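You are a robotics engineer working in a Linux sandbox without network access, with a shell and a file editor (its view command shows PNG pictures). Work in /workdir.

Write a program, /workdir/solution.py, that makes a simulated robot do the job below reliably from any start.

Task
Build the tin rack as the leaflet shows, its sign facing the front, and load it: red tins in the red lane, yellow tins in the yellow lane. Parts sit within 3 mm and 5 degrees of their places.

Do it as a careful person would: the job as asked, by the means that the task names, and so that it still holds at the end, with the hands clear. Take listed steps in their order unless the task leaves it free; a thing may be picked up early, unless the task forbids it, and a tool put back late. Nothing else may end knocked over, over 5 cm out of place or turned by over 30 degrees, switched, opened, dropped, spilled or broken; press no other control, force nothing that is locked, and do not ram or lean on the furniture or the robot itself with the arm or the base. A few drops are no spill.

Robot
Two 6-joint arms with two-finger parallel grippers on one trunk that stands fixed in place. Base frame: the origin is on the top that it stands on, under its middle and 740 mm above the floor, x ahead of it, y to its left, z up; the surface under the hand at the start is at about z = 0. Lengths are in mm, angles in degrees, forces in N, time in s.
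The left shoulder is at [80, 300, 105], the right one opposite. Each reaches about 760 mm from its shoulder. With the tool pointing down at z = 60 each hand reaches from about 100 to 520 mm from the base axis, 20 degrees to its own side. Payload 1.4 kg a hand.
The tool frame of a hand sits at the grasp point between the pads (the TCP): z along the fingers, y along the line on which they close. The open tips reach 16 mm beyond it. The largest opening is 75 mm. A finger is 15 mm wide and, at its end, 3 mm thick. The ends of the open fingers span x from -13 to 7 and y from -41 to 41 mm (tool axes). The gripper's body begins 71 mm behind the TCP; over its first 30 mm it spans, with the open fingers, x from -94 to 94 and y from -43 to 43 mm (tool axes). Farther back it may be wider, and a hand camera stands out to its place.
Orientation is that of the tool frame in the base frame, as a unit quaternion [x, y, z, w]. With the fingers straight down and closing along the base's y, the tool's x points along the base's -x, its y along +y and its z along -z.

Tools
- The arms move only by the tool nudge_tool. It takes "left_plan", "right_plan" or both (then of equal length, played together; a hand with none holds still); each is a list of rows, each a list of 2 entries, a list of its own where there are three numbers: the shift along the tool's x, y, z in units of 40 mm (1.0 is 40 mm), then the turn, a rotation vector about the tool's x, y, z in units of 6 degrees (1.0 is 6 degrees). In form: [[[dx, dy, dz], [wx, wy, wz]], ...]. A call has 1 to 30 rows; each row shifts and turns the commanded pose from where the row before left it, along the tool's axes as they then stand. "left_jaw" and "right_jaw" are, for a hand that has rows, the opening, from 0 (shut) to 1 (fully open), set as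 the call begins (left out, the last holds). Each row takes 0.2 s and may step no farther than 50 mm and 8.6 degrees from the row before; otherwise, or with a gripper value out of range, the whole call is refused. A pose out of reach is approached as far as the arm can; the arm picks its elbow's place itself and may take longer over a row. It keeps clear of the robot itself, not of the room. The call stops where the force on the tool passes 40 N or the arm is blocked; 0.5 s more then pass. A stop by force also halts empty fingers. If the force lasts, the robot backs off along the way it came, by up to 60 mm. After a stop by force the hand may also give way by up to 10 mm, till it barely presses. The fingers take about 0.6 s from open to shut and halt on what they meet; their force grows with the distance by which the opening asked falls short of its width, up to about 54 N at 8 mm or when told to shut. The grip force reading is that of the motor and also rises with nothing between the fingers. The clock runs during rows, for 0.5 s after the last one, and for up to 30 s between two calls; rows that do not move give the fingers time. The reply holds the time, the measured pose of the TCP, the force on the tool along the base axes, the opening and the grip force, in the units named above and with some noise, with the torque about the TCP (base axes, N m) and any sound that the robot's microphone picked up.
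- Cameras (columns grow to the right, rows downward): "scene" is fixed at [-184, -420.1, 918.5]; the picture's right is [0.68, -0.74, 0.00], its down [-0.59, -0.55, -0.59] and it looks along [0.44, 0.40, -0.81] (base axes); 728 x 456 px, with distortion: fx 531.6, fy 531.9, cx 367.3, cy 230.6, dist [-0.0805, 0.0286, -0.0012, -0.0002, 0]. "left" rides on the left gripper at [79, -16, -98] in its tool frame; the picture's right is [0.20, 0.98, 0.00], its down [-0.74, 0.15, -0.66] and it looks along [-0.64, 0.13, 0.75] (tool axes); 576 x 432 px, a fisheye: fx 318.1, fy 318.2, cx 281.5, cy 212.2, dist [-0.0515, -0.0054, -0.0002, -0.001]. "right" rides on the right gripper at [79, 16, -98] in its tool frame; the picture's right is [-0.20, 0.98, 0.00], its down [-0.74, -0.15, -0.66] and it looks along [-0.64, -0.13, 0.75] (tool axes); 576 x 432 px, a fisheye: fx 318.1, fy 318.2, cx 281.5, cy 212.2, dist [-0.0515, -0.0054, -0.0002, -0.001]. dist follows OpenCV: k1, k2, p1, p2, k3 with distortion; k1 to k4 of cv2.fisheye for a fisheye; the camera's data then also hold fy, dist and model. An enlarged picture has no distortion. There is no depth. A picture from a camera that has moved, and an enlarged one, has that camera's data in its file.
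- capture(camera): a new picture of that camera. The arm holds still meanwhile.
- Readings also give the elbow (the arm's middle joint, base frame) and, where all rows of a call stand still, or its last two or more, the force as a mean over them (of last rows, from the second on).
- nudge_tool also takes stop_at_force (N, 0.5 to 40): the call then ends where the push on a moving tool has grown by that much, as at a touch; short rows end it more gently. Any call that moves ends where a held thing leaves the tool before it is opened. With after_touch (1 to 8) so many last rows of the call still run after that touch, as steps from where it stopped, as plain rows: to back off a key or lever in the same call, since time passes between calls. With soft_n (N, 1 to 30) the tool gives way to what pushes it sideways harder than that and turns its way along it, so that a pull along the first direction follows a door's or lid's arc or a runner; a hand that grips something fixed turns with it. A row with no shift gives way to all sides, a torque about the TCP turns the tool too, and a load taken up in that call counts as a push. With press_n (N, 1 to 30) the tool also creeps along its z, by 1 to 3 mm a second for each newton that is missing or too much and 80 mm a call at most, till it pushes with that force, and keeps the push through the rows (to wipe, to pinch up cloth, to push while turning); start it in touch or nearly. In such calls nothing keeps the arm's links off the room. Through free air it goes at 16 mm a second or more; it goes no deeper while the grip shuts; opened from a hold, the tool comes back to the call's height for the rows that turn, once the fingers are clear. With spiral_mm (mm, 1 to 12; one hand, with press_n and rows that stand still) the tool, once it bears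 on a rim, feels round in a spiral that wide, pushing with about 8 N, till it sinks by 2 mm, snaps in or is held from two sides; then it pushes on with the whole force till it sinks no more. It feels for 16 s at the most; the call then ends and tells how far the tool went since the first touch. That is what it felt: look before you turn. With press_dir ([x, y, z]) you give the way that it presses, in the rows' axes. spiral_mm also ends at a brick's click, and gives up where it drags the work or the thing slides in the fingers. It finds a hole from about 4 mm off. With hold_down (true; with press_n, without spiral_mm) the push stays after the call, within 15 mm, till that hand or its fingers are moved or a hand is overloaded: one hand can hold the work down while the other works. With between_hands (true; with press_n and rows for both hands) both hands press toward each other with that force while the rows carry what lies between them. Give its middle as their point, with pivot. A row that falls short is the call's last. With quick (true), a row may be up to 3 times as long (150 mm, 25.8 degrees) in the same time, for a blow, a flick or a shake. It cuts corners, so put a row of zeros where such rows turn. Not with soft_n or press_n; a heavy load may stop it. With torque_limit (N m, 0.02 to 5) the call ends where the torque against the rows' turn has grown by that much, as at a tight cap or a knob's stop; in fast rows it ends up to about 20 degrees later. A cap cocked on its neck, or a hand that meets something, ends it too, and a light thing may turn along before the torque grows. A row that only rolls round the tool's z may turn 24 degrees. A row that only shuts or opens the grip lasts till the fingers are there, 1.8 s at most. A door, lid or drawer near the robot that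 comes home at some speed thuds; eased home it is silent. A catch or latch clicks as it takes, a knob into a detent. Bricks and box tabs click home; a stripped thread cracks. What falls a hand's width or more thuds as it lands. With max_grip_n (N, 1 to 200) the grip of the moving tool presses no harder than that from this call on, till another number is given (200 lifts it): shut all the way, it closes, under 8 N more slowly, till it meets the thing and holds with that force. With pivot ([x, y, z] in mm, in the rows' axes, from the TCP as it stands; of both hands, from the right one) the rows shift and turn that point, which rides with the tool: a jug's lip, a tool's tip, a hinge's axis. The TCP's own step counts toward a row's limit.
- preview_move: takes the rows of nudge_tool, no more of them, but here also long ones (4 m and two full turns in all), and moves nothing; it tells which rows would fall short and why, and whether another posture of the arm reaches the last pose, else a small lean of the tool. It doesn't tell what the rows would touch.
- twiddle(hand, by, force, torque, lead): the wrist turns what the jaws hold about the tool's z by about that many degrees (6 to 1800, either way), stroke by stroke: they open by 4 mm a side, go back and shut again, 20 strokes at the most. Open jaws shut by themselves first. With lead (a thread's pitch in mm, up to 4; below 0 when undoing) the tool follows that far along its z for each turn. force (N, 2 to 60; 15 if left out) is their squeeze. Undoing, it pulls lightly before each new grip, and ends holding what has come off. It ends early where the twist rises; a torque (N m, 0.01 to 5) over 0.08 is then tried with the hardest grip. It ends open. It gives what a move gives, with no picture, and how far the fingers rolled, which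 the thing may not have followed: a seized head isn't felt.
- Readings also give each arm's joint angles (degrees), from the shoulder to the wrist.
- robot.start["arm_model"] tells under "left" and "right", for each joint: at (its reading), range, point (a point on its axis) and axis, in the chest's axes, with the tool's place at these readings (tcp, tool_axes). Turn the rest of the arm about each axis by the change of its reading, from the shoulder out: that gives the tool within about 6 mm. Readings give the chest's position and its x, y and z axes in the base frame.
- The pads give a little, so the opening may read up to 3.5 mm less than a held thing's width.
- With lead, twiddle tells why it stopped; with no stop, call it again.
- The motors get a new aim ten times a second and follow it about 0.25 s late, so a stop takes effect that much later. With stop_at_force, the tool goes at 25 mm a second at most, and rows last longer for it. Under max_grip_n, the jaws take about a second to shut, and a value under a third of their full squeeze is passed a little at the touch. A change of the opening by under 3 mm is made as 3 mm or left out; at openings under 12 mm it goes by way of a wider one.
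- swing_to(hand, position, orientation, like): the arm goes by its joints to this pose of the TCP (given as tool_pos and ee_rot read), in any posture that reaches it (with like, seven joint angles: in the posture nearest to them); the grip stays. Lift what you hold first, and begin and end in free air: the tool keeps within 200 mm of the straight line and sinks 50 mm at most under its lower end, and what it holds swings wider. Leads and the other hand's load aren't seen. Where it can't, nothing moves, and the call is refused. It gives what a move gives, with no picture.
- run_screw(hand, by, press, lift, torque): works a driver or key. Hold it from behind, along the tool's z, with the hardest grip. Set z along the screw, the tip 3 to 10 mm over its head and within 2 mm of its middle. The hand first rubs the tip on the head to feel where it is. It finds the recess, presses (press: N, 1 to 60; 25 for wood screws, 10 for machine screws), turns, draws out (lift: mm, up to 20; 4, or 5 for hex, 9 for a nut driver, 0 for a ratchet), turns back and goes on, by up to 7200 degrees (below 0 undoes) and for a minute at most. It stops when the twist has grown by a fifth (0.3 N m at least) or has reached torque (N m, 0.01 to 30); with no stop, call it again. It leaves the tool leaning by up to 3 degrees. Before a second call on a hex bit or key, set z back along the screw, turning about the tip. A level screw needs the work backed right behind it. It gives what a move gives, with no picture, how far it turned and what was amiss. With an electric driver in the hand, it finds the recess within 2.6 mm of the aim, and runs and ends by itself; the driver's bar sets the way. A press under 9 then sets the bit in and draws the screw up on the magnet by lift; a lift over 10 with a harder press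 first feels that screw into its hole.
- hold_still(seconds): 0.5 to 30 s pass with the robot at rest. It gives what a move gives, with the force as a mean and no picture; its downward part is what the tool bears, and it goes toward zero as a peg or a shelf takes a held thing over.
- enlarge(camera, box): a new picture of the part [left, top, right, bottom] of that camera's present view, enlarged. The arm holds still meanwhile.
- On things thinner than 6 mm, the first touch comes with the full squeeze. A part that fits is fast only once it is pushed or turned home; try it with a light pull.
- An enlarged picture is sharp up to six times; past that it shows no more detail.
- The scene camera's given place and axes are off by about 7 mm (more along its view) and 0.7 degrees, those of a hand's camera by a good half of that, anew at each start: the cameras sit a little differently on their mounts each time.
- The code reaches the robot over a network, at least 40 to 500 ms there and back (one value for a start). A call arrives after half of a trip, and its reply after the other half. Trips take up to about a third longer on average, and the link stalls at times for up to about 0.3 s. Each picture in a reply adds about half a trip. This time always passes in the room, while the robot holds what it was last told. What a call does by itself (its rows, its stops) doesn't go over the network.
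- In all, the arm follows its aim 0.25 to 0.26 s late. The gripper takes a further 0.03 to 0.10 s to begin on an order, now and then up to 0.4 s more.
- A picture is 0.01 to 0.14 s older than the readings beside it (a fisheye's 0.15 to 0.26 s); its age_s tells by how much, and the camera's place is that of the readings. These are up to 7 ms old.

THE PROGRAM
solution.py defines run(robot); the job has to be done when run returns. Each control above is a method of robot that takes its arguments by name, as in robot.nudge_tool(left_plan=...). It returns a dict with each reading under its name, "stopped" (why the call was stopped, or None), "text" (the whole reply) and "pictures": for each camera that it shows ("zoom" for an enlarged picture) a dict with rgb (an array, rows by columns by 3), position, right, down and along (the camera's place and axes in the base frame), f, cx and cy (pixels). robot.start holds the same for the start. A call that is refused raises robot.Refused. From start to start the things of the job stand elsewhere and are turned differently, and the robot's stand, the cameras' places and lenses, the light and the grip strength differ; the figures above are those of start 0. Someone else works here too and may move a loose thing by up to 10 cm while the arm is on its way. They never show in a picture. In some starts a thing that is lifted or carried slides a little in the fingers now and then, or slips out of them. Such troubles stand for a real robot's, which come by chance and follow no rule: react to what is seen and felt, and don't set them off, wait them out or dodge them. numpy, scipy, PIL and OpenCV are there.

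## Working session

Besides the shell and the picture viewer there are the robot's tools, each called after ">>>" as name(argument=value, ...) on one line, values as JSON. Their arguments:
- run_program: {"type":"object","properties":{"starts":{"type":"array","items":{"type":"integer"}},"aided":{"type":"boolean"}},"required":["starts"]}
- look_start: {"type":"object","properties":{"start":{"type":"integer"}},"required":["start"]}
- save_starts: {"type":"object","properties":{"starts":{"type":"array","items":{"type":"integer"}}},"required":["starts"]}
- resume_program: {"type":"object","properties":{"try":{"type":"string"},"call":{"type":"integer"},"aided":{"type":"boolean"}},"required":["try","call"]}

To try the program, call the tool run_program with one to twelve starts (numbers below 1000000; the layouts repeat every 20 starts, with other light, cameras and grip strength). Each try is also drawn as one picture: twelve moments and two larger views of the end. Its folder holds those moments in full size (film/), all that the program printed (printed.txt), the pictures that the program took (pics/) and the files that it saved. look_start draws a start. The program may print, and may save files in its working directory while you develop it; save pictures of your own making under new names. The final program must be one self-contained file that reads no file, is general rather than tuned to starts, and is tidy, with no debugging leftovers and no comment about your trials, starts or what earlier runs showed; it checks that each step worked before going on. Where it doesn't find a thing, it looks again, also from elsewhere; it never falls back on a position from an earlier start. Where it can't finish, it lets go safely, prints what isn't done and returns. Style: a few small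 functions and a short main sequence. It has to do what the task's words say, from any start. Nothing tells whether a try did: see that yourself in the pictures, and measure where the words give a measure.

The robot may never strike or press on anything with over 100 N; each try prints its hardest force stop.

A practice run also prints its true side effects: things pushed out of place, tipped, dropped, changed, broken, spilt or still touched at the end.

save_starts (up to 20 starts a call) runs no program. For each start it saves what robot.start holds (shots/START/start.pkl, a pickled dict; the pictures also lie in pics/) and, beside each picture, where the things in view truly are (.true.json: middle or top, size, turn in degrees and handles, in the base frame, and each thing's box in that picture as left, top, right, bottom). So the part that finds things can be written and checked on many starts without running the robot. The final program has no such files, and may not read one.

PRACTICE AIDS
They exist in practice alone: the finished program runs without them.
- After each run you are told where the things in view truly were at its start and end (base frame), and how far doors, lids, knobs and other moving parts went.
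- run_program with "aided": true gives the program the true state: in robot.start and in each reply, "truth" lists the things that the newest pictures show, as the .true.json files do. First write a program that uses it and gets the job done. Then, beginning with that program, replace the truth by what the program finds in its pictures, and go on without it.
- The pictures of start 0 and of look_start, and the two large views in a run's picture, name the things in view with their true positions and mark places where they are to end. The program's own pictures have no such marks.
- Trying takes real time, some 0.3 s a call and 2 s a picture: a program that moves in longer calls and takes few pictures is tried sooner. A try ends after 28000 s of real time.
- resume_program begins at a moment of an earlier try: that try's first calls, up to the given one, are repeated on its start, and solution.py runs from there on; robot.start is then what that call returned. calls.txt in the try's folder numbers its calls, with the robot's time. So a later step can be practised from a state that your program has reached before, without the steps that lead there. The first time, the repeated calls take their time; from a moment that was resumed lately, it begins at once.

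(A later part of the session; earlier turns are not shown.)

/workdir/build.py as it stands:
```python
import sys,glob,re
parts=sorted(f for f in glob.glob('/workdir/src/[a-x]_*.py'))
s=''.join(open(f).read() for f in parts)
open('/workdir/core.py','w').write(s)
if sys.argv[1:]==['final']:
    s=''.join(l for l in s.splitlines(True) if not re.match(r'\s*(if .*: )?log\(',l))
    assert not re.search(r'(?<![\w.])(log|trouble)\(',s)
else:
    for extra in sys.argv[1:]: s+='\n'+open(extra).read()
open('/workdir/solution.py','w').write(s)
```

```bash
cd /workdir && sed -n 1500,1780p solution.py
```

```text
        insert(arm, part, seat)
    else:
        arm.swing(way_down(arm, part, seat)[:-STRIDE], touching=True)
    let_go(arm, part)


# ---------------------------------------------------------------- the job

ALONG = turn(Z, 90)
Step = namedtuple("Step", "arm part home seats")


def snug_step(arm, part, home, depth, rests=()):
    return Step(arm, part, home, [Seat(home, 0, depth)] + list(rests))


def tin_step(arm, tin, x, k):
    """Tin number k of a lane is let go a little uphill of where it will come to rest."""
    middle = TOP - 5 + (RAMP_LOW + RAMP_HIGH) / 2 + TIN_R * np.hypot(1, SLOPE)
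    on_ramp = lambda y: shift(x, y, middle + SLOPE * (y - RAMP_Y))
    y = WALL_Y - NOTCH + 3 + TIN_R + k * 2 * TIN_R / np.hypot(1, SLOPE)
    releases = product([6.5], (0, 5, 10, 15, 20), [16]) if k == 2 else product((14, 22, 32), (0, 10), [1])
    depth = lambda y: TOP - 8 + np.interp(y - WALL_Y, (-66, 74), (LOW, HIGH)) + TIN_R - on_ramp(y)[2, 3]
    seats = [Seat(shift(z=high) @ on_ramp(y + spare) @ turn(X, roll), spare / 150, depth(y + spare) - high)
             for spare, roll, high in releases]
    return Step(arm, tin, on_ramp(y), seats)


def leaflet(world, ramps, walls, bars, sign, reds, yellows):
    """The steps in the leaflet's order, with the parts' places in the base's frame."""
    left, right = world.arms
    rests = [Seat(shift(60, 0, TOP) @ turn(Z, yaw), 0.6 if 45 <= yaw <= 90 else 0.85)
             for yaw in (50, 65, 120, 135, -50, -65, -120, -135, 30, 150, -30, -150)]
    steps = [snug_step(right, ramp, shift(x, RAMP_Y, TOP - 5) @ ALONG, 5, rests) for ramp, x in zip(ramps, (-40, 40))]
    steps += [snug_step(left, wall, shift(x, WALL_Y, TOP - 8) @ ALONG, 8) for wall, x in zip(walls, (-PITCH, 0, PITCH))]
    steps += [snug_step(left, bar, shift(0, WALL_Y + y, TOP - 8 + top - 28), 28)
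              for bar, y, top in zip(bars[::-1], (NOTCH, -NOTCH), (HIGH, LOW))]
    steps += [snug_step(left, sign, shift(0, SIGN_Y, TOP - 9.5), 9.5)]
    return steps + [tin_step(right, tin, x, k) for tins, x in ((reds, -40), (yellows, 40))
                    for k, tin in enumerate(sorted(tins, key=lambda tin: -tin.pose()[0, 3]))]


def tin_board(world):
    """The board that the tins lie on, as a solid."""
    poses = [part.pose() for part in world.parts if part.shape.round]
    margin = corners((-45, 45), (-55, 55), (0, BOARD))
    return hull(np.vstack([apply(shift(*T[:2, 3]) @ turn(Z, heading(T)), margin) for T in poses]))


def turning_way(base, yaw, z, arm, tool):
    """The room to spare, and the poses by which the base is carried at a height, turned by yaw and set down."""
    start, obstacles = base.pose(), Obstacles(arm, [base, arm.other], -99, [tin_board(base.world)])
    here, homes = start[:2, 3], corners(range(285, 335, 15), start[1, 3] + np.arange(-100, 101, 5), [0])[:, :2]
    at = lambda place, height, share: shift(*place, height) @ turn(Z, heading(start) + share * yaw)

    def room(way, enough=7):
        reach = min(room_of(arm.joints(T @ tool)) for T in way) - 4
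        gap = min(obstacles.gap(T, BASE.rim) for T in way) - 7 if reach > -3 else -99
        return min(2 * reach, gap + 2 * min(reach, 0), enough)

    def way_over(spot):
        way = [at(place, z, 0) for place in np.linspace(here, spot, 6)]
        way += [at(spot, z, share) for share in np.linspace(0, 1, 13)]
        return way + [at(place, z, 1) for place in np.linspace(spot, home, 6)]

    def comfort(place):
        spare = min(room([at(place, 0, 1)], 25), 4 * room([at(place, z, 1)]) + 10)
        halfway = abs(wrap(heading(start) + yaw + 90)) > 45
        return spare - abs(place[0] - 300) / 8 - (abs(place[1]) / 5 if halfway else abs(place[1] - 50) / 50)

    home = max(homes, key=comfort)
    spots = product(range(200, 310, 20), home[1] + np.arange(-70, 71, 10))
    spot = max(spots, key=lambda place: room(way_over(place)[::3], 25))
    way = way_over(spot) + [at(home, height, 1) for height in np.linspace(z, -2, 5)]
    return room(way) - (z - 26) / 12, way, arm, tool


def turn_base(base):
    """Take the bare base by its middle rib and turn its front toward the robot, by a quarter turn or so at most."""
    wanted, options = wrap(-90 - heading(base.pose())), []
    tools = [shift(z=TOP + 10) @ turn(Z, side) @ DOWN for side in (90, -90)]
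    for yaw in (wanted, 0.87 * wanted) if abs(wanted) < 110 else (wanted / 2, wanted / 2 - 180 * np.sign(wanted)):
        if not options or max(options, key=first)[0] < -1.5:
            options += [turning_way(base, yaw, *how) for how in product((26, 38, 55, 75), base.world.arms, tools)]
    room, way, arm, tool = max(options, key=first)
    if room < -7:
        raise Mishap("there is no room to turn the base")
    make_way(arm.other, base.pose()[:3, 3], way[8][:3, 3])
    pick(base, Grip(1, arm, np.eye(4), tool, None), way[0][2, 3] - base.pose()[2, 3])
    path = [arm.nearest(T @ inv(base.pose()) @ arm.pose()) for T in way[:1] * 4 + way]
    for i in range(0, len(path), 5):
        arm.swing(path[i:i + 5], touching=i + 5 >= len(path))
    check_grip(arm, base)
    let_go(arm, base)
    base.put(way[-1] @ shift(z=2), ON_TABLE)
    base.known = False


def askew(base):
    return abs(wrap(heading(base.pose()) + 90)) > 22 or base.points()[:, 2].max() > TOP + 5.5


def guess_landing(step):
    """A part that was lost just over its seat, or over the place it came from, has most likely dropped in there."""
    part, base = step.part, step.part.world.base
    if part.origin and not part.parent:
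        for T, parent in (part.origin[1:], (base.pose() @ step.home, base)):
            if misfit(part, T)[0] < 20:
                part.put(T, (4, 1, 1, 1, 1, 1), parent)


def at_home(step):
    across, up = misfit(step.part, step.part.world.base.pose() @ step.home)
    wide, high = (12, 5) if step.part.shape.round else (6, 2.7)
    return step.part.parent is step.part.world.base and across < wide and -SUNK < up < high


def look_over(world, parts, swing=0):
    """Measure some parts of the rack with both cameras."""
    base = world.base
    for arm in world.arms:
        look_at(arm, apply(base.pose(), (0, 0, 45)), 380, swing * np.sign(SHOULDER[arm.side][1]), 45)
    pictures = [arm.snap(np.vstack([part.points() for part in [base] + base.contents])) for arm in world.arms]
    world.see(base, *pictures, doubts=[(3, 3, 0, 0, 0, 2)])
    for part in parts:
        part.doubt((0.5, 1, 3, 2, 1.5, 0.5))
    return all([world.see(part, *pictures, least=0.7, doubts=[NUDGED]) for part in parts])


def second_look(step):
    """Measure a placed part afresh from other sides; the sign from further to the front."""
    part, base = step.part, step.part.world.base
    part.put(base.pose() @ step.home, (2, 0.3, 0.3, 0.3, 0.3, 0.3), base)
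    part.known = False
    part.known = look_over(part.world, [part], 25 if part.shape is SIGN else 0)


def bring(step):
    """Take the step's part, unless a hand has it already, put it down and see where it has come to rest."""
    part, world = step.part, step.part.world
    if part.parent in world.arms:
        grip = held_grip(part, step.seats)
        if grip.ease < -0.8 or world.troubles % 4 == 3:
            return put_back(grip.arm)
        watch(part, grip)
    else:
        if part.shape is RAMP:
            tell_ends(step.arm, part)
        worthwhile = [seat for seat in step.seats if seat.depth or misfit(part, world.base.pose() @ seat.pose)[0] > 30]
        grip = choose_grip(step.arm, part, worthwhile)
        watch(part, grip)
        pick(part, grip)
    arm = grip.arm
    place(arm, part, grip.seat)
    if part.shape.round:
        part.put(world.base.pose() @ step.home, (1.5, 2, 1, 0.01, 1, 1), world.base)
    if grip.seat.depth:
        part.known = part.shape is not SIGN and behold(arm, part, [NUDGED])
        if not (part.shape.round or part.known and at_home(step)):
            second_look(step)
    else:
        part.put(world.base.pose() @ grip.seat.pose, (2, 2, 0.3, 0.2, 0.2, 1), world.base)


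def back_off(world):
    """Note any load that is lost, and raise any hand that is close to something."""
    for arm in world.arms:
        if arm.load:
            with suppress(Mishap):
                check_grip(arm, arm.load)
        obstacles = Obstacles(arm)
        rise = 0 if world.base.known else 115 - apply(arm.pose(), obstacles.points)[:, 2].min()
        if rise > 0 or obstacles.gap(arm.pose()) < 12:
            arm.line(shift(z=max(rise, 30)) @ arm.pose())


def untangle(world):
    """Take empty hands to their own sides."""
    for arm in world.arms * 2:
        if not arm.load:
            with suppress(Mishap):
                make_way(arm)


def advance(step):
    """Do the next thing that the step needs. True once its part is seen in its place."""
    part, base = step.part, step.part.world.base
    if base.parent:
        put_back(base.parent)
    elif not base.known:
        find_again(base)
    elif askew(base) and not base.contents:
        turn_base(base)
    elif not part.known:
        guess_landing(step)
        find_again(part)
    elif at_home(step):
        return True
    else:
        bring(step)
    return False


def do(step):
    """Work on a step till its part is seen in its place, starting over after each mishap."""
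    world, troubled = step.part.world, None
    world.troubles = 0
    for _ in range(16):
        try:
            if troubled:
                back_off(world)
            if troubled and world.troubles % 2 == 0:
                untangle(world)
            if advance(step):
                return
            troubled = None
        except (Mishap, world.robot.Refused) as mishap:
            world.troubles, troubled = world.troubles + 1, mishap
    raise Mishap(troubled or f"the {step.part.shape.name} doesn't stay in its place")


def press(step):
    """Press a bar down with shut fingers, over the wall where it stands highest."""
    arm, bar = step.arm, step.part
    rise = lambda x: apply(inv(bar.world.base.pose() @ step.home) @ bar.pose(), (x, 0, 0))[2] - abs(x) / 40
    top = bar.pose() @ shift(max((-PITCH, 0, PITCH), key=rise), 0, 36)
    make_way(arm.other, top[:3, 3])
    obstacles, options = Obstacles(arm, [bar]), []
    for yaw, tilt in product(range(0, 360, 45), range(-30, 31, 10)):
        T = top @ turn(Z, yaw) @ DOWN @ turn(Y, tilt) @ shift(z=-16)
        options.append((ease_of(obstacles, T, hand_shape(0).rim, 20) - abs(tilt) / 100, inv(bar.pose()) @ T))
    tool = max(options, key=first)[1]
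    way = lambda: [arm.nearest(shift(z=height) @ bar.pose() @ tool) for height in np.arange(15, -26, -2.5)]
    travel(arm, way()[0], opening=0)
    bar.world.see(bar, arm.snap())
    arm.line(shift(z=15) @ bar.pose() @ tool)
    lower(arm, way())
    arm.line(shift(z=40) @ arm.pose())
    bar.put(bar.world.base.pose() @ step.home, (0.5, 1, 3, 2, 1.5, 0.5), bar.world.base)


def secure(steps):
    """Loading may lever a wall up, and a bar with it. Check the bars, and press them home if need be."""
    world = steps[0].part.world
    for swing in (0, 25, -25, 10, -10):
        with suppress(Mishap):
            if look_over(world, built(world, BAR), swing):
                high = [step for step in steps if step.part.shape is BAR and not at_home(step)]
                if not high:
                    return
                press(high[-1])
    raise Mishap("the cross bars are not seen to sit right")


def withdraw(world):
    """Put back whatever is still held and take the hands clear."""
    for arm in world.arms * 2:
        with suppress(Mishap, world.robot.Refused):
            back_off(world)
            if arm.load:
                put_back(arm)
            travel(arm, arm.park)


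def run(robot):
    world, undone = World(robot), ["everything"]
    try:
        steps = leaflet(world, *survey(world))
        undone = [step.part.shape.name for step in steps] + ["the last check"]
        for step in steps:
            do(step)
            undone.pop(0)
        secure(steps)
        print("The rack is built and loaded.")
    except (Mishap, robot.Refused) as mishap:
        print(f"Stopped because {mishap}. Not done: {', '.join(undone)}.")
    withdraw(world)
```

```bash
cd /workdir && python3 build.py devrun.py && cat cfg.txt
```

```text
{}
```

>>> run_program(starts=[125,126,128,129,130,132,133,134,135,136,137,138])

```text
start 125: the program ran to its end; ended at 976 s after 612 calls; force stops 0; side effects: none; picture: runs/051_start125/film.png
truly, at the start (base frame, mm): tin rack base middle [307.0, 81.0, 11.0], turned -84.0 degrees; lane wall middle [345.0, 475.0, 51.0], turned -90.0 degrees; lane wall middle [345.0, 429.0, 51.0], turned -90.0 degrees; lane wall middle [345.0, 383.0, 51.0], turned -90.0 degrees; cross bar middle [345.0, 337.0, 27.0], turned 0.0 degrees; cross bar middle [345.0, 291.0, 27.0], turned 0.0 degrees; lane ramp middle [291.0, -429.0, 16.0], turned 90.0 degrees; lane ramp middle [484.0, -329.0, 25.0], turned 115.0 degrees; tomato paste tin middle [257.0, -107.0, 36.0], turned -103.0 degrees; tomato paste tin middle [345.0, -107.0, 36.0], turned -103.0 degrees; tomato paste tin middle [433.0, -107.0, 36.0], turned -103.0 degrees; chilli paste tin middle [257.0, -207.0, 36.0], turned -103.0 degrees; chilli paste tin middle [345.0, -207.0, 36.0], turned -103.0 degrees; chilli paste tin middle [433.0, -207.0, 36.0], turned -103.0 degrees; rack sign middle [345.0, 245.0, 27.0], turned 0.0 degrees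; plywood parts board middle [345.0, 360.0, 15.0], turned -90.0 degrees
truly, at the end (base frame, mm): tin rack base middle [307.0, 81.0, 11.0], turned -84.0 degrees; lane wall middle [324.0, 2.0, 54.0], turned -84.0 degrees; lane wall middle [316.0, 82.0, 54.0], turned -84.0 degrees; lane wall middle [308.0, 161.0, 54.0], turned -84.0 degrees; cross bar middle [408.0, 92.0, 85.0], turned -84.0 degrees; cross bar middle [224.0, 72.0, 61.0], turned -84.0 degrees; lane ramp middle [309.0, 122.0, 31.0], turned -84.0 degrees; lane ramp middle [317.0, 42.0, 31.0], turned -84.0 degrees; tomato paste tin middle [354.0, 126.0, 70.0], turned 6.0 degrees; tomato paste tin middle [302.0, 120.0, 65.0], turned 6.0 degrees; tomato paste tin middle [249.0, 113.0, 59.0], turned 6.0 degrees; chilli paste tin middle [362.0, 49.0, 70.0], turned 6.0 degrees; chilli paste tin middle [310.0, 43.0, 65.0], turned 6.0 degrees; chilli paste tin middle [257.0, 37.0, 59.0], turned 6.0 degrees; rack sign middle [196.0, 70.0, 29.0], turned -84.0 degrees; plywood parts board middle [345.0, 361.0, 15.0], turned -90.0 degrees
  step 5 call 253 the cross bar is not where it was
  step 7 call 390 the rack is not where it was
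done, real 1947

start 126: the program ran to its end; ended at 756 s after 510 calls; force stops 0; side effects: none; picture: runs/051_start126/film.png
truly, at the start (base frame, mm): tin rack base middle [270.0, 90.0, 11.0], turned -97.0 degrees; lane wall middle [295.0, 475.0, 51.0], turned -90.0 degrees; lane wall middle [295.0, 429.0, 51.0], turned -90.0 degrees; lane wall middle [295.0, 383.0, 51.0], turned -90.0 degrees; cross bar middle [295.0, 337.0, 27.0], turned 0.0 degrees; cross bar middle [295.0, 291.0, 27.0], turned 0.0 degrees; lane ramp middle [280.0, -305.0, 25.0], turned -88.0 degrees; lane ramp middle [384.0, -416.0, 22.0], turned -41.0 degrees; tomato paste tin middle [187.0, -127.0, 36.0], turned -101.0 degrees; tomato paste tin middle [275.0, -124.0, 36.0], turned -101.0 degrees; tomato paste tin middle [363.0, -122.0, 36.0], turned -101.0 degrees; chilli paste tin middle [190.0, -227.0, 36.0], turned -101.0 degrees; chilli paste tin middle [278.0, -224.0, 36.0], turned -101.0 degrees; chilli paste tin middle [366.0, -222.0, 36.0], turned -102.0 degrees; rack sign middle [295.0, 245.0, 27.0], turned 0.0 degrees; plywood parts board middle [295.0, 360.0, 15.0], turned -90.0 degrees
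truly, at the end (base frame, mm): tin rack base middle [270.0, 90.0, 11.0], turned -97.0 degrees; lane wall middle [269.0, 9.0, 54.0], turned -97.0 degrees; lane wall middle [279.0, 89.0, 54.0], turned -97.0 degrees; lane wall middle [290.0, 168.0, 54.0], turned -98.0 degrees; cross bar middle [371.0, 76.0, 85.0], turned -98.0 degrees; cross bar middle [188.0, 100.0, 61.0], turned -98.0 degrees; lane ramp middle [282.0, 129.0, 31.0], turned -98.0 degrees; lane ramp middle [271.0, 49.0, 31.0], turned -98.0 degrees; tomato paste tin middle [327.0, 124.0, 70.0], turned -8.0 degrees; tomato paste tin middle [275.0, 130.0, 65.0], turned -8.0 degrees; tomato paste tin middle [222.0, 136.0, 59.0], turned -8.0 degrees; chilli paste tin middle [317.0, 45.0, 70.0], turned -8.0 degrees; chilli paste tin middle [264.0, 51.0, 65.0], turned -8.0 degrees; chilli paste tin middle [212.0, 58.0, 59.0], turned -8.0 degrees; rack sign middle [160.0, 104.0, 29.0], turned -97.0 degrees; plywood parts board middle [295.0, 360.0, 15.0], turned -90.0 degrees
  step 10 call 388 the red tin has turned in the fingers
done, real 1552

start 128: the program ran to its end; ended at 968 s after 622 calls; force stops 0; side effects: none; picture: runs/051_start128/film.png
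truly, at the start (base frame, mm): tin rack base middle [284.0, 118.0, 11.0], turned -84.0 degrees; lane wall middle [292.0, 523.0, 51.0], turned -88.0 degrees; lane wall middle [293.0, 477.0, 51.0], turned -88.0 degrees; lane wall middle [295.0, 431.0, 51.0], turned -88.0 degrees; cross bar middle [296.0, 385.0, 27.0], turned 2.0 degrees; cross bar middle [298.0, 339.0, 27.0], turned 2.0 degrees; lane ramp middle [551.0, -302.0, 16.0], turned 11.0 degrees; lane ramp middle [267.0, -355.0, 22.0], turned 47.0 degrees; tomato paste tin middle [188.0, -63.0, 36.0], turned -84.0 degrees; tomato paste tin middle [276.0, -60.0, 36.0], turned -85.0 degrees; tomato paste tin middle [364.0, -56.0, 36.0], turned -85.0 degrees; chilli paste tin middle [192.0, -163.0, 36.0], turned -84.0 degrees; chilli paste tin middle [280.0, -160.0, 36.0], turned -84.0 degrees; chilli paste tin middle [368.0, -156.0, 36.0], turned -85.0 degrees; rack sign middle [299.0, 293.0, 27.0], turned 2.0 degrees; plywood parts board middle [296.0, 408.0, 15.0], turned -88.0 degrees
truly, at the end (base frame, mm): tin rack base middle [284.0, 118.0, 11.0], turned -84.0 degrees; lane wall middle [301.0, 39.0, 54.0], turned -84.0 degrees; lane wall middle [293.0, 119.0, 54.0], turned -84.0 degrees; lane wall middle [285.0, 198.0, 54.0], turned -84.0 degrees; cross bar middle [385.0, 127.0, 85.0], turned -84.0 degrees; cross bar middle [201.0, 109.0, 61.0], turned -84.0 degrees; lane ramp middle [294.0, 79.0, 31.0], turned -84.0 degrees; lane ramp middle [287.0, 158.0, 31.0], turned -84.0 degrees; tomato paste tin middle [332.0, 162.0, 70.0], turned 6.0 degrees; tomato paste tin middle [279.0, 155.0, 65.0], turned 6.0 degrees; tomato paste tin middle [227.0, 151.0, 59.0], turned 6.0 degrees; chilli paste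 tin middle [339.0, 85.0, 70.0], turned 6.0 degrees; chilli paste tin middle [287.0, 79.0, 65.0], turned 6.0 degrees; chilli paste tin middle [235.0, 71.0, 59.0], turned 6.0 degrees; rack sign middle [173.0, 108.0, 29.0], turned -84.0 degrees; plywood parts board middle [296.0, 409.0, 15.0], turned -88.0 degrees
  step 1 call 97 the ramp is not where it was
  step 7 call 350 the rack is not where it was
  step 7 call 371 the rack is not where it was
done, real 2008

start 129: the program ran to its end; ended at 800 s after 565 calls; force stops 0; side effects: none; picture: runs/051_start129/film.png
truly, at the start (base frame, mm): tin rack base middle [338.0, 67.0, 11.0], turned -95.0 degrees; lane wall middle [340.0, 483.0, 51.0], turned -91.0 degrees; lane wall middle [339.0, 437.0, 51.0], turned -91.0 degrees; lane wall middle [339.0, 391.0, 51.0], turned -91.0 degrees; cross bar middle [338.0, 345.0, 27.0], turned -1.0 degrees; cross bar middle [337.0, 299.0, 27.0], turned -1.0 degrees; lane ramp middle [356.0, -312.0, 25.0], turned 88.0 degrees; lane ramp middle [538.0, -351.0, 21.0], turned 84.0 degrees; tomato paste tin middle [241.0, -102.0, 36.0], turned -103.0 degrees; tomato paste tin middle [329.0, -102.0, 36.0], turned -103.0 degrees; tomato paste tin middle [417.0, -103.0, 36.0], turned -103.0 degrees; chilli paste tin middle [241.0, -202.0, 36.0], turned -103.0 degrees; chilli paste tin middle [329.0, -202.0, 36.0], turned -103.0 degrees; chilli paste tin middle [417.0, -203.0, 36.0], turned -104.0 degrees; rack sign middle [337.0, 253.0, 27.0], turned -1.0 degrees; plywood parts board middle [338.0, 368.0, 15.0], turned -91.0 degrees
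truly, at the end (base frame, mm): tin rack base middle [338.0, 67.0, 11.0], turned -95.0 degrees; lane wall middle [340.0, -14.0, 54.0], turned -95.0 degrees; lane wall middle [347.0, 66.0, 54.0], turned -95.0 degrees; lane wall middle [354.0, 145.0, 54.0], turned -95.0 degrees; cross bar middle [439.0, 58.0, 85.0], turned -95.0 degrees; cross bar middle [255.0, 74.0, 61.0], turned -95.0 degrees; lane ramp middle [347.0, 106.0, 31.0], turned -95.0 degrees; lane ramp middle [341.0, 26.0, 31.0], turned -95.0 degrees; tomato paste tin middle [393.0, 104.0, 70.0], turned -5.0 degrees; tomato paste tin middle [341.0, 107.0, 65.0], turned -5.0 degrees; tomato paste tin middle [288.0, 110.0, 59.0], turned -5.0 degrees; chilli paste tin middle [386.0, 25.0, 70.0], turned -5.0 degrees; chilli paste tin middle [334.0, 29.0, 65.0], turned -5.0 degrees; chilli paste tin middle [281.0, 33.0, 59.0], turned -5.0 degrees; rack sign middle [227.0, 76.0, 29.0], turned -95.0 degrees; plywood parts board middle [338.0, 369.0, 15.0], turned -91.0 degrees
done, real 1775

start 130: the program ran to its end; ended at 821 s after 546 calls; force stops 0; side effects: none; picture: runs/051_start130/film.png
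truly, at the start (base frame, mm): tin rack base middle [323.0, 0.0, 11.0], turned -83.0 degrees; lane wall middle [342.0, 420.0, 51.0], turned -89.0 degrees; lane wall middle [343.0, 374.0, 51.0], turned -89.0 degrees; lane wall middle [344.0, 328.0, 51.0], turned -89.0 degrees; cross bar middle [344.0, 282.0, 27.0], turned 1.0 degrees; cross bar middle [345.0, 236.0, 27.0], turned 1.0 degrees; lane ramp middle [314.0, -375.0, 25.0], turned -95.0 degrees; lane ramp middle [346.0, -490.0, 22.0], turned 172.0 degrees; tomato paste tin middle [241.0, -187.0, 36.0], turned -100.0 degrees; tomato paste tin middle [329.0, -194.0, 36.0], turned -100.0 degrees; tomato paste tin middle [416.0, -201.0, 36.0], turned -100.0 degrees; chilli paste tin middle [233.0, -287.0, 36.0], turned -100.0 degrees; chilli paste tin middle [321.0, -294.0, 36.0], turned -100.0 degrees; chilli paste tin middle [408.0, -301.0, 36.0], turned -101.0 degrees; rack sign middle [346.0, 190.0, 27.0], turned 1.0 degrees; plywood parts board middle [344.0, 305.0, 15.0], turned -89.0 degrees
truly, at the end (base frame, mm): tin rack base middle [323.0, 0.0, 11.0], turned -83.0 degrees; lane wall middle [343.0, -78.0, 54.0], turned -83.0 degrees; lane wall middle [332.0, 2.0, 54.0], turned -83.0 degrees; lane wall middle [322.0, 81.0, 54.0], turned -83.0 degrees; cross bar middle [424.0, 14.0, 85.0], turned -83.0 degrees; cross bar middle [241.0, -10.0, 61.0], turned -83.0 degrees; lane ramp middle [325.0, 41.0, 31.0], turned -83.0 degrees; lane ramp middle [335.0, -39.0, 31.0], turned -83.0 degrees; tomato paste tin middle [369.0, 48.0, 70.0], turned 7.0 degrees; tomato paste tin middle [317.0, 41.0, 65.0], turned 7.0 degrees; tomato paste tin middle [265.0, 33.0, 59.0], turned 7.0 degrees; chilli paste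 tin middle [379.0, -30.0, 70.0], turned 7.0 degrees; chilli paste tin middle [327.0, -40.0, 65.0], turned 7.0 degrees; chilli paste tin middle [275.0, -47.0, 59.0], turned 7.0 degrees; rack sign middle [212.0, -13.0, 29.0], turned -83.0 degrees; plywood parts board middle [344.0, 305.0, 15.0], turned -89.0 degrees
done, real 1757

start 132: the program ran to its end; ended at 934 s after 579 calls; force stops 0; side effects: none; picture: runs/051_start132/film.png
truly, at the start (base frame, mm): tin rack base middle [295.0, 117.0, 11.0], turned -94.0 degrees; lane wall middle [275.0, 528.0, 51.0], turned -84.0 degrees; lane wall middle [280.0, 482.0, 51.0], turned -84.0 degrees; lane wall middle [285.0, 436.0, 51.0], turned -84.0 degrees; cross bar middle [290.0, 390.0, 27.0], turned 6.0 degrees; cross bar middle [295.0, 345.0, 27.0], turned 6.0 degrees; lane ramp middle [540.0, -306.0, 16.0], turned 107.0 degrees; lane ramp middle [270.0, -385.0, 16.0], turned 70.0 degrees; tomato paste tin middle [189.0, -49.0, 36.0], turned -91.0 degrees; tomato paste tin middle [277.0, -51.0, 36.0], turned -91.0 degrees; tomato paste tin middle [365.0, -54.0, 36.0], turned -92.0 degrees; chilli paste tin middle [187.0, -149.0, 36.0], turned -91.0 degrees; chilli paste tin middle [275.0, -151.0, 36.0], turned -91.0 degrees; chilli paste tin middle [363.0, -154.0, 36.0], turned -92.0 degrees; rack sign middle [300.0, 299.0, 27.0], turned 6.0 degrees; plywood parts board middle [287.0, 413.0, 15.0], turned -84.0 degrees
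truly, at the end (base frame, mm): tin rack base middle [295.0, 117.0, 11.0], turned -94.0 degrees; lane wall middle [300.0, 37.0, 54.0], turned -94.0 degrees; lane wall middle [305.0, 117.0, 54.0], turned -94.0 degrees; lane wall middle [310.0, 196.0, 54.0], turned -94.0 degrees; cross bar middle [397.0, 111.0, 85.0], turned 87.0 degrees; cross bar middle [213.0, 123.0, 61.0], turned -94.0 degrees; lane ramp middle [299.0, 76.0, 31.0], turned -94.0 degrees; lane ramp middle [304.0, 156.0, 31.0], turned -94.0 degrees; tomato paste tin middle [350.0, 153.0, 70.0], turned -4.0 degrees; tomato paste tin middle [297.0, 157.0, 65.0], turned -4.0 degrees; tomato paste tin middle [245.0, 159.0, 59.0], turned -3.0 degrees; chilli paste tin middle [345.0, 76.0, 71.0], turned -4.0 degrees; chilli paste tin middle [292.0, 78.0, 65.0], turned -4.0 degrees; chilli paste tin middle [240.0, 81.0, 59.0], turned -4.0 degrees; rack sign middle [184.0, 124.0, 29.0], turned -94.0 degrees; plywood parts board middle [287.0, 413.0, 15.0], turned -84.0 degrees
done, real 1904

start 133: the program ran to its end; ended at 912 s after 629 calls; force stops 0; side effects: none; picture: runs/051_start133/film.png
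truly, at the start (base frame, mm): tin rack base middle [269.0, 31.0, 11.0], turned -87.0 degrees; lane wall middle [297.0, 422.0, 51.0], turned -94.0 degrees; lane wall middle [294.0, 376.0, 51.0], turned -94.0 degrees; lane wall middle [291.0, 331.0, 51.0], turned -94.0 degrees; cross bar middle [288.0, 285.0, 27.0], turned -4.0 degrees; cross bar middle [285.0, 239.0, 27.0], turned -4.0 degrees; lane ramp middle [298.0, -335.0, 25.0], turned -91.0 degrees; lane ramp middle [234.0, -488.0, 16.0], turned -108.0 degrees; tomato paste tin middle [213.0, -153.0, 36.0], turned -92.0 degrees; tomato paste tin middle [301.0, -154.0, 36.0], turned -92.0 degrees; tomato paste tin middle [389.0, -156.0, 36.0], turned -92.0 degrees; chilli paste tin middle [211.0, -253.0, 36.0], turned -92.0 degrees; chilli paste tin middle [299.0, -254.0, 36.0], turned -91.0 degrees; chilli paste tin middle [387.0, -256.0, 36.0], turned -92.0 degrees; rack sign middle [282.0, 193.0, 27.0], turned -4.0 degrees; tin board middle [299.0, -267.0, 9.0], turned -91.0 degrees
truly, at the end (base frame, mm): tin rack base middle [269.0, 31.0, 11.0], turned -87.0 degrees; lane wall middle [283.0, -48.0, 54.0], turned -87.0 degrees; lane wall middle [278.0, 32.0, 54.0], turned -87.0 degrees; lane wall middle [274.0, 111.0, 54.0], turned -87.0 degrees; cross bar middle [370.0, 37.0, 85.0], turned -87.0 degrees; cross bar middle [186.0, 26.0, 61.0], turned -87.0 degrees; lane ramp middle [273.0, 71.0, 31.0], turned -87.0 degrees; lane ramp middle [278.0, -9.0, 31.0], turned -87.0 degrees; tomato paste tin middle [318.0, 75.0, 70.0], turned 3.0 degrees; tomato paste tin middle [266.0, 72.0, 65.0], turned 3.0 degrees; tomato paste tin middle [213.0, 68.0, 59.0], turned 3.0 degrees; chilli paste tin middle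 [323.0, -4.0, 70.0], turned 3.0 degrees; chilli paste tin middle [270.0, -8.0, 65.0], turned 3.0 degrees; chilli paste tin middle [218.0, -12.0, 59.0], turned 3.0 degrees; rack sign middle [157.0, 25.0, 29.0], turned -87.0 degrees; tin board middle [299.0, -267.0, 9.0], turned -91.0 degrees
  step 1 call 102 the ramp is not where it was
  step 1 call 110 the ramp is not where it was
  step 1 call 126 stopped in row 6 (right hand): the held thing left the tool; the commanded pose is now the measured one
done, real 1892

start 134: the program ran to its end; ended at 1007 s after 647 calls; force stops 0; side effects: none; picture: runs/051_start134/film.png
truly, at the start (base frame, mm): tin rack base middle [359.0, -20.0, 11.0], turned -87.0 degrees; lane wall middle [332.0, 381.0, 51.0], turned -97.0 degrees; lane wall middle [327.0, 335.0, 51.0], turned -97.0 degrees; lane wall middle [321.0, 289.0, 51.0], turned -97.0 degrees; cross bar middle [316.0, 244.0, 27.0], turned -7.0 degrees; cross bar middle [310.0, 198.0, 27.0], turned -7.0 degrees; lane ramp middle [605.0, -347.0, 16.0], turned 63.0 degrees; lane ramp middle [292.0, -474.0, 25.0], turned 84.0 degrees; tomato paste tin middle [230.0, -244.0, 36.0], turned -76.0 degrees; tomato paste tin middle [317.0, -233.0, 36.0], turned -76.0 degrees; tomato paste tin middle [404.0, -221.0, 36.0], turned -76.0 degrees; chilli paste tin middle [243.0, -344.0, 36.0], turned -76.0 degrees; chilli paste tin middle [330.0, -332.0, 36.0], turned -76.0 degrees; chilli paste tin middle [417.0, -320.0, 36.0], turned -76.0 degrees; rack sign middle [305.0, 152.0, 27.0], turned -7.0 degrees; plywood parts board middle [318.0, 266.0, 15.0], turned -97.0 degrees
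truly, at the end (base frame, mm): tin rack base middle [359.0, -20.0, 11.0], turned -87.0 degrees; lane wall middle [373.0, -100.0, 54.0], turned -87.0 degrees; lane wall middle [368.0, -19.0, 54.0], turned -87.0 degrees; lane wall middle [364.0, 60.0, 54.0], turned -87.0 degrees; cross bar middle [460.0, -15.0, 85.0], turned -87.0 degrees; cross bar middle [276.0, -25.0, 61.0], turned -87.0 degrees; lane ramp middle [362.0, 20.0, 31.0], turned -86.0 degrees; lane ramp middle [368.0, -60.0, 31.0], turned -87.0 degrees; tomato paste tin middle [408.0, 23.0, 70.0], turned 3.0 degrees; tomato paste tin middle [356.0, 21.0, 65.0], turned 3.0 degrees; tomato paste tin middle [303.0, 18.0, 59.0], turned 3.0 degrees; chilli paste tin middle [413.0, -55.0, 70.0], turned 3.0 degrees; chilli paste tin middle [360.0, -58.0, 65.0], turned 3.0 degrees; chilli paste tin middle [308.0, -62.0, 59.0], turned 3.0 degrees; rack sign middle [248.0, -26.0, 29.0], turned -87.0 degrees; plywood parts board middle [319.0, 267.0, 15.0], turned -97.0 degrees
  step 1 call 141 stopped in row 6 (right hand): the held thing left the tool; the commanded pose is now the measured one
  step 5 call 311 the cross bar is not where it was
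done, real 1990

start 135: the program ran to its end; ended at 1047 s after 605 calls; force stops 0; side effects: none; picture: runs/051_start135/film.png
truly, at the start (base frame, mm): tin rack base middle [295.0, 28.0, 11.0], turned 5.0 degrees; lane wall middle [345.0, 425.0, 51.0], turned -90.0 degrees; lane wall middle [345.0, 379.0, 51.0], turned -90.0 degrees; lane wall middle [345.0, 333.0, 51.0], turned -90.0 degrees; cross bar middle [345.0, 287.0, 27.0], turned 0.0 degrees; cross bar middle [345.0, 241.0, 27.0], turned 0.0 degrees; lane ramp middle [345.0, -338.0, 25.0], turned -90.0 degrees; lane ramp middle [469.0, -447.0, 23.0], turned -30.0 degrees; tomato paste tin middle [257.0, -157.0, 36.0], turned -105.0 degrees; tomato paste tin middle [345.0, -157.0, 36.0], turned -106.0 degrees; tomato paste tin middle [433.0, -157.0, 36.0], turned -106.0 degrees; chilli paste tin middle [257.0, -257.0, 36.0], turned -105.0 degrees; chilli paste tin middle [345.0, -257.0, 36.0], turned -105.0 degrees; chilli paste tin middle [433.0, -257.0, 36.0], turned -106.0 degrees; rack sign middle [345.0, 195.0, 27.0], turned 0.0 degrees; plywood parts board middle [345.0, 310.0, 15.0], turned -90.0 degrees
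truly, at the end (base frame, mm): tin rack base middle [304.0, 44.0, 11.0], turned -89.0 degrees; lane wall middle [314.0, -36.0, 54.0], turned -89.0 degrees; lane wall middle [313.0, 45.0, 54.0], turned -89.0 degrees; lane wall middle [312.0, 124.0, 54.0], turned -89.0 degrees; cross bar middle [406.0, 46.0, 85.0], turned -89.0 degrees; cross bar middle [221.0, 43.0, 61.0], turned -89.0 degrees; lane ramp middle [310.0, 83.0, 31.0], turned -89.0 degrees; lane ramp middle [310.0, 3.0, 31.0], turned -89.0 degrees; tomato paste tin middle [355.0, 86.0, 70.0], turned 1.0 degrees; tomato paste tin middle [303.0, 84.0, 65.0], turned 1.0 degrees; tomato paste tin middle [250.0, 84.0, 59.0], turned 1.0 degrees; chilli paste tin middle [356.0, 6.0, 71.0], turned 1.0 degrees; chilli paste tin middle [303.0, 3.0, 65.0], turned 1.0 degrees; chilli paste tin middle [251.0, 4.0, 59.0], turned 1.0 degrees; rack sign middle [193.0, 42.0, 29.0], turned -89.0 degrees; plywood parts board middle [345.0, 311.0, 15.0], turned -90.0 degrees
done, real 2016

start 136: the program ran to its end; ended at 841 s after 540 calls; force stops 0; side effects: none; picture: runs/051_start136/film.png
truly, at the start (base frame, mm): tin rack base middle [319.0, 102.0, 11.0], turned -86.0 degrees; lane wall middle [309.0, 519.0, 51.0], turned -81.0 degrees; lane wall middle [316.0, 473.0, 51.0], turned -81.0 degrees; lane wall middle [324.0, 428.0, 51.0], turned -81.0 degrees; cross bar middle [331.0, 382.0, 27.0], turned 9.0 degrees; cross bar middle [338.0, 337.0, 27.0], turned 9.0 degrees; lane ramp middle [339.0, -251.0, 25.0], turned -89.0 degrees; lane ramp middle [270.0, -366.0, 22.0], turned -136.0 degrees; tomato paste tin middle [248.0, -72.0, 36.0], turned -84.0 degrees; tomato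 paste tin middle [335.0, -70.0, 36.0], turned -84.0 degrees; tomato paste tin middle [423.0, -69.0, 36.0], turned -84.0 degrees; chilli paste tin middle [249.0, -172.0, 36.0], turned -84.0 degrees; chilli paste tin middle [337.0, -170.0, 36.0], turned -83.0 degrees; chilli paste tin middle [425.0, -169.0, 36.0], turned -84.0 degrees; rack sign middle [345.0, 291.0, 27.0], turned 9.0 degrees; plywood parts board middle [327.0, 405.0, 15.0], turned -81.0 degrees
truly, at the end (base frame, mm): tin rack base middle [319.0, 102.0, 11.0], turned -86.0 degrees; lane wall middle [334.0, 22.0, 54.0], turned -86.0 degrees; lane wall middle [329.0, 103.0, 54.0], turned -86.0 degrees; lane wall middle [324.0, 182.0, 54.0], turned -86.0 degrees; cross bar middle [421.0, 108.0, 85.0], turned -86.0 degrees; cross bar middle [236.0, 96.0, 61.0], turned -86.0 degrees; lane ramp middle [323.0, 142.0, 31.0], turned -87.0 degrees; lane ramp middle [328.0, 62.0, 31.0], turned -86.0 degrees; tomato paste tin middle [368.0, 146.0, 70.0], turned 3.0 degrees; tomato paste tin middle [316.0, 141.0, 65.0], turned 4.0 degrees; tomato paste tin middle [263.0, 138.0, 59.0], turned 3.0 degrees; chilli paste tin middle [373.0, 67.0, 70.0], turned 4.0 degrees; chilli paste tin middle [321.0, 63.0, 65.0], turned 4.0 degrees; chilli paste tin middle [268.0, 60.0, 59.0], turned 4.0 degrees; rack sign middle [209.0, 94.0, 29.0], turned -86.0 degrees; tin board middle [338.0, -183.0, 9.0], turned -89.0 degrees
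  step 0 call 50 stopped in row 5 (right hand): the held thing left the tool; the commanded pose is now the measured one
done, real 1816

start 137: the program ran to its end; ended at 1019 s after 586 calls; force stops 0; side effects: none; picture: runs/051_start137/film.png
truly, at the start (base frame, mm): tin rack base middle [350.0, 41.0, 11.0], turned -96.0 degrees; lane wall middle [306.0, 429.0, 51.0], turned -87.0 degrees; lane wall middle [308.0, 383.0, 51.0], turned -87.0 degrees; lane wall middle [310.0, 337.0, 51.0], turned -87.0 degrees; cross bar middle [312.0, 291.0, 27.0], turned 3.0 degrees; cross bar middle [314.0, 245.0, 27.0], turned 3.0 degrees; lane ramp middle [250.0, -404.0, 25.0], turned -156.0 degrees; lane ramp middle [354.0, -453.0, 23.0], turned 165.0 degrees; tomato paste tin middle [226.0, -168.0, 36.0], turned -79.0 degrees; tomato paste tin middle [314.0, -163.0, 36.0], turned -79.0 degrees; tomato paste tin middle [402.0, -158.0, 36.0], turned -79.0 degrees; chilli paste tin middle [232.0, -268.0, 36.0], turned -79.0 degrees; chilli paste tin middle [320.0, -263.0, 36.0], turned -78.0 degrees; chilli paste tin middle [408.0, -257.0, 36.0], turned -80.0 degrees; rack sign middle [317.0, 199.0, 27.0], turned 3.0 degrees; tin board middle [321.0, -276.0, 9.0], turned -87.0 degrees
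truly, at the end (base frame, mm): tin rack base middle [350.0, 41.0, 11.0], turned -96.0 degrees; lane wall middle [350.0, -40.0, 54.0], turned -96.0 degrees; lane wall middle [359.0, 40.0, 54.0], turned -96.0 degrees; lane wall middle [368.0, 119.0, 54.0], turned -96.0 degrees; cross bar middle [451.0, 30.0, 85.0], turned -96.0 degrees; cross bar middle [267.0, 50.0, 61.0], turned -96.0 degrees; lane ramp middle [360.0, 79.0, 31.0], turned -96.0 degrees; lane ramp middle [352.0, 0.0, 31.0], turned -96.0 degrees; tomato paste tin middle [406.0, 76.0, 70.0], turned -6.0 degrees; tomato paste tin middle [353.0, 81.0, 65.0], turned -6.0 degrees; tomato paste tin middle [301.0, 87.0, 59.0], turned -6.0 degrees; chilli paste tin middle [397.0, -3.0, 70.0], turned -6.0 degrees; chilli paste tin middle [344.0, 2.0, 65.0], turned -6.0 degrees; chilli paste tin middle [292.0, 9.0, 59.0], turned -6.0 degrees; rack sign middle [238.0, 54.0, 29.0], turned -96.0 degrees; tin board middle [321.0, -276.0, 9.0], turned -87.0 degrees
done, real 1929

start 138: the program ran to its end; ended at 943 s after 555 calls; force stops 0; side effects: none; picture: runs/051_start138/film.png
truly, at the start (base frame, mm): tin rack base middle [349.0, 35.0, 11.0], turned -82.0 degrees; lane wall middle [345.0, 425.0, 51.0], turned -90.0 degrees; lane wall middle [345.0, 379.0, 51.0], turned -90.0 degrees; lane wall middle [345.0, 333.0, 51.0], turned -90.0 degrees; cross bar middle [345.0, 287.0, 27.0], turned 0.0 degrees; cross bar middle [345.0, 241.0, 27.0], turned 0.0 degrees; lane ramp middle [334.0, -355.0, 25.0], turned -90.0 degrees; lane ramp middle [460.0, -455.0, 23.0], turned 66.0 degrees; tomato paste tin middle [244.0, -174.0, 36.0], turned -101.0 degrees; tomato paste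 tin middle [332.0, -174.0, 36.0], turned -101.0 degrees; tomato paste tin middle [420.0, -173.0, 36.0], turned -101.0 degrees; chilli paste tin middle [245.0, -274.0, 36.0], turned -101.0 degrees; chilli paste tin middle [333.0, -274.0, 36.0], turned -101.0 degrees; chilli paste tin middle [421.0, -273.0, 36.0], turned -102.0 degrees; rack sign middle [345.0, 195.0, 27.0], turned 0.0 degrees; plywood parts board middle [345.0, 310.0, 15.0], turned -90.0 degrees
truly, at the end (base frame, mm): tin rack base middle [349.0, 35.0, 11.0], turned -82.0 degrees; lane wall middle [369.0, -44.0, 54.0], turned -82.0 degrees; lane wall middle [358.0, 36.0, 54.0], turned -82.0 degrees; lane wall middle [347.0, 115.0, 54.0], turned -82.0 degrees; cross bar middle [450.0, 48.0, 85.0], turned -82.0 degrees; cross bar middle [267.0, 23.0, 61.0], turned -82.0 degrees; lane ramp middle [350.0, 75.0, 31.0], turned -82.0 degrees; tomato paste tin middle [395.0, 83.0, 70.0], turned 8.0 degrees; tomato paste tin middle [343.0, 74.0, 65.0], turned 8.0 degrees; tomato paste tin middle [291.0, 66.0, 59.0], turned 8.0 degrees; chilli paste tin middle [406.0, 3.0, 70.0], turned 8.0 degrees; chilli paste tin middle [354.0, -5.0, 65.0], turned 8.0 degrees; chilli paste tin middle [301.0, -11.0, 59.0], turned 8.0 degrees; rack sign middle [239.0, 21.0, 29.0], turned -82.0 degrees; plywood parts board middle [345.0, 310.0, 15.0], turned -90.0 degrees; tin board middle [333.0, -287.0, 9.0], turned -90.0 degrees
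done, real 1798
```

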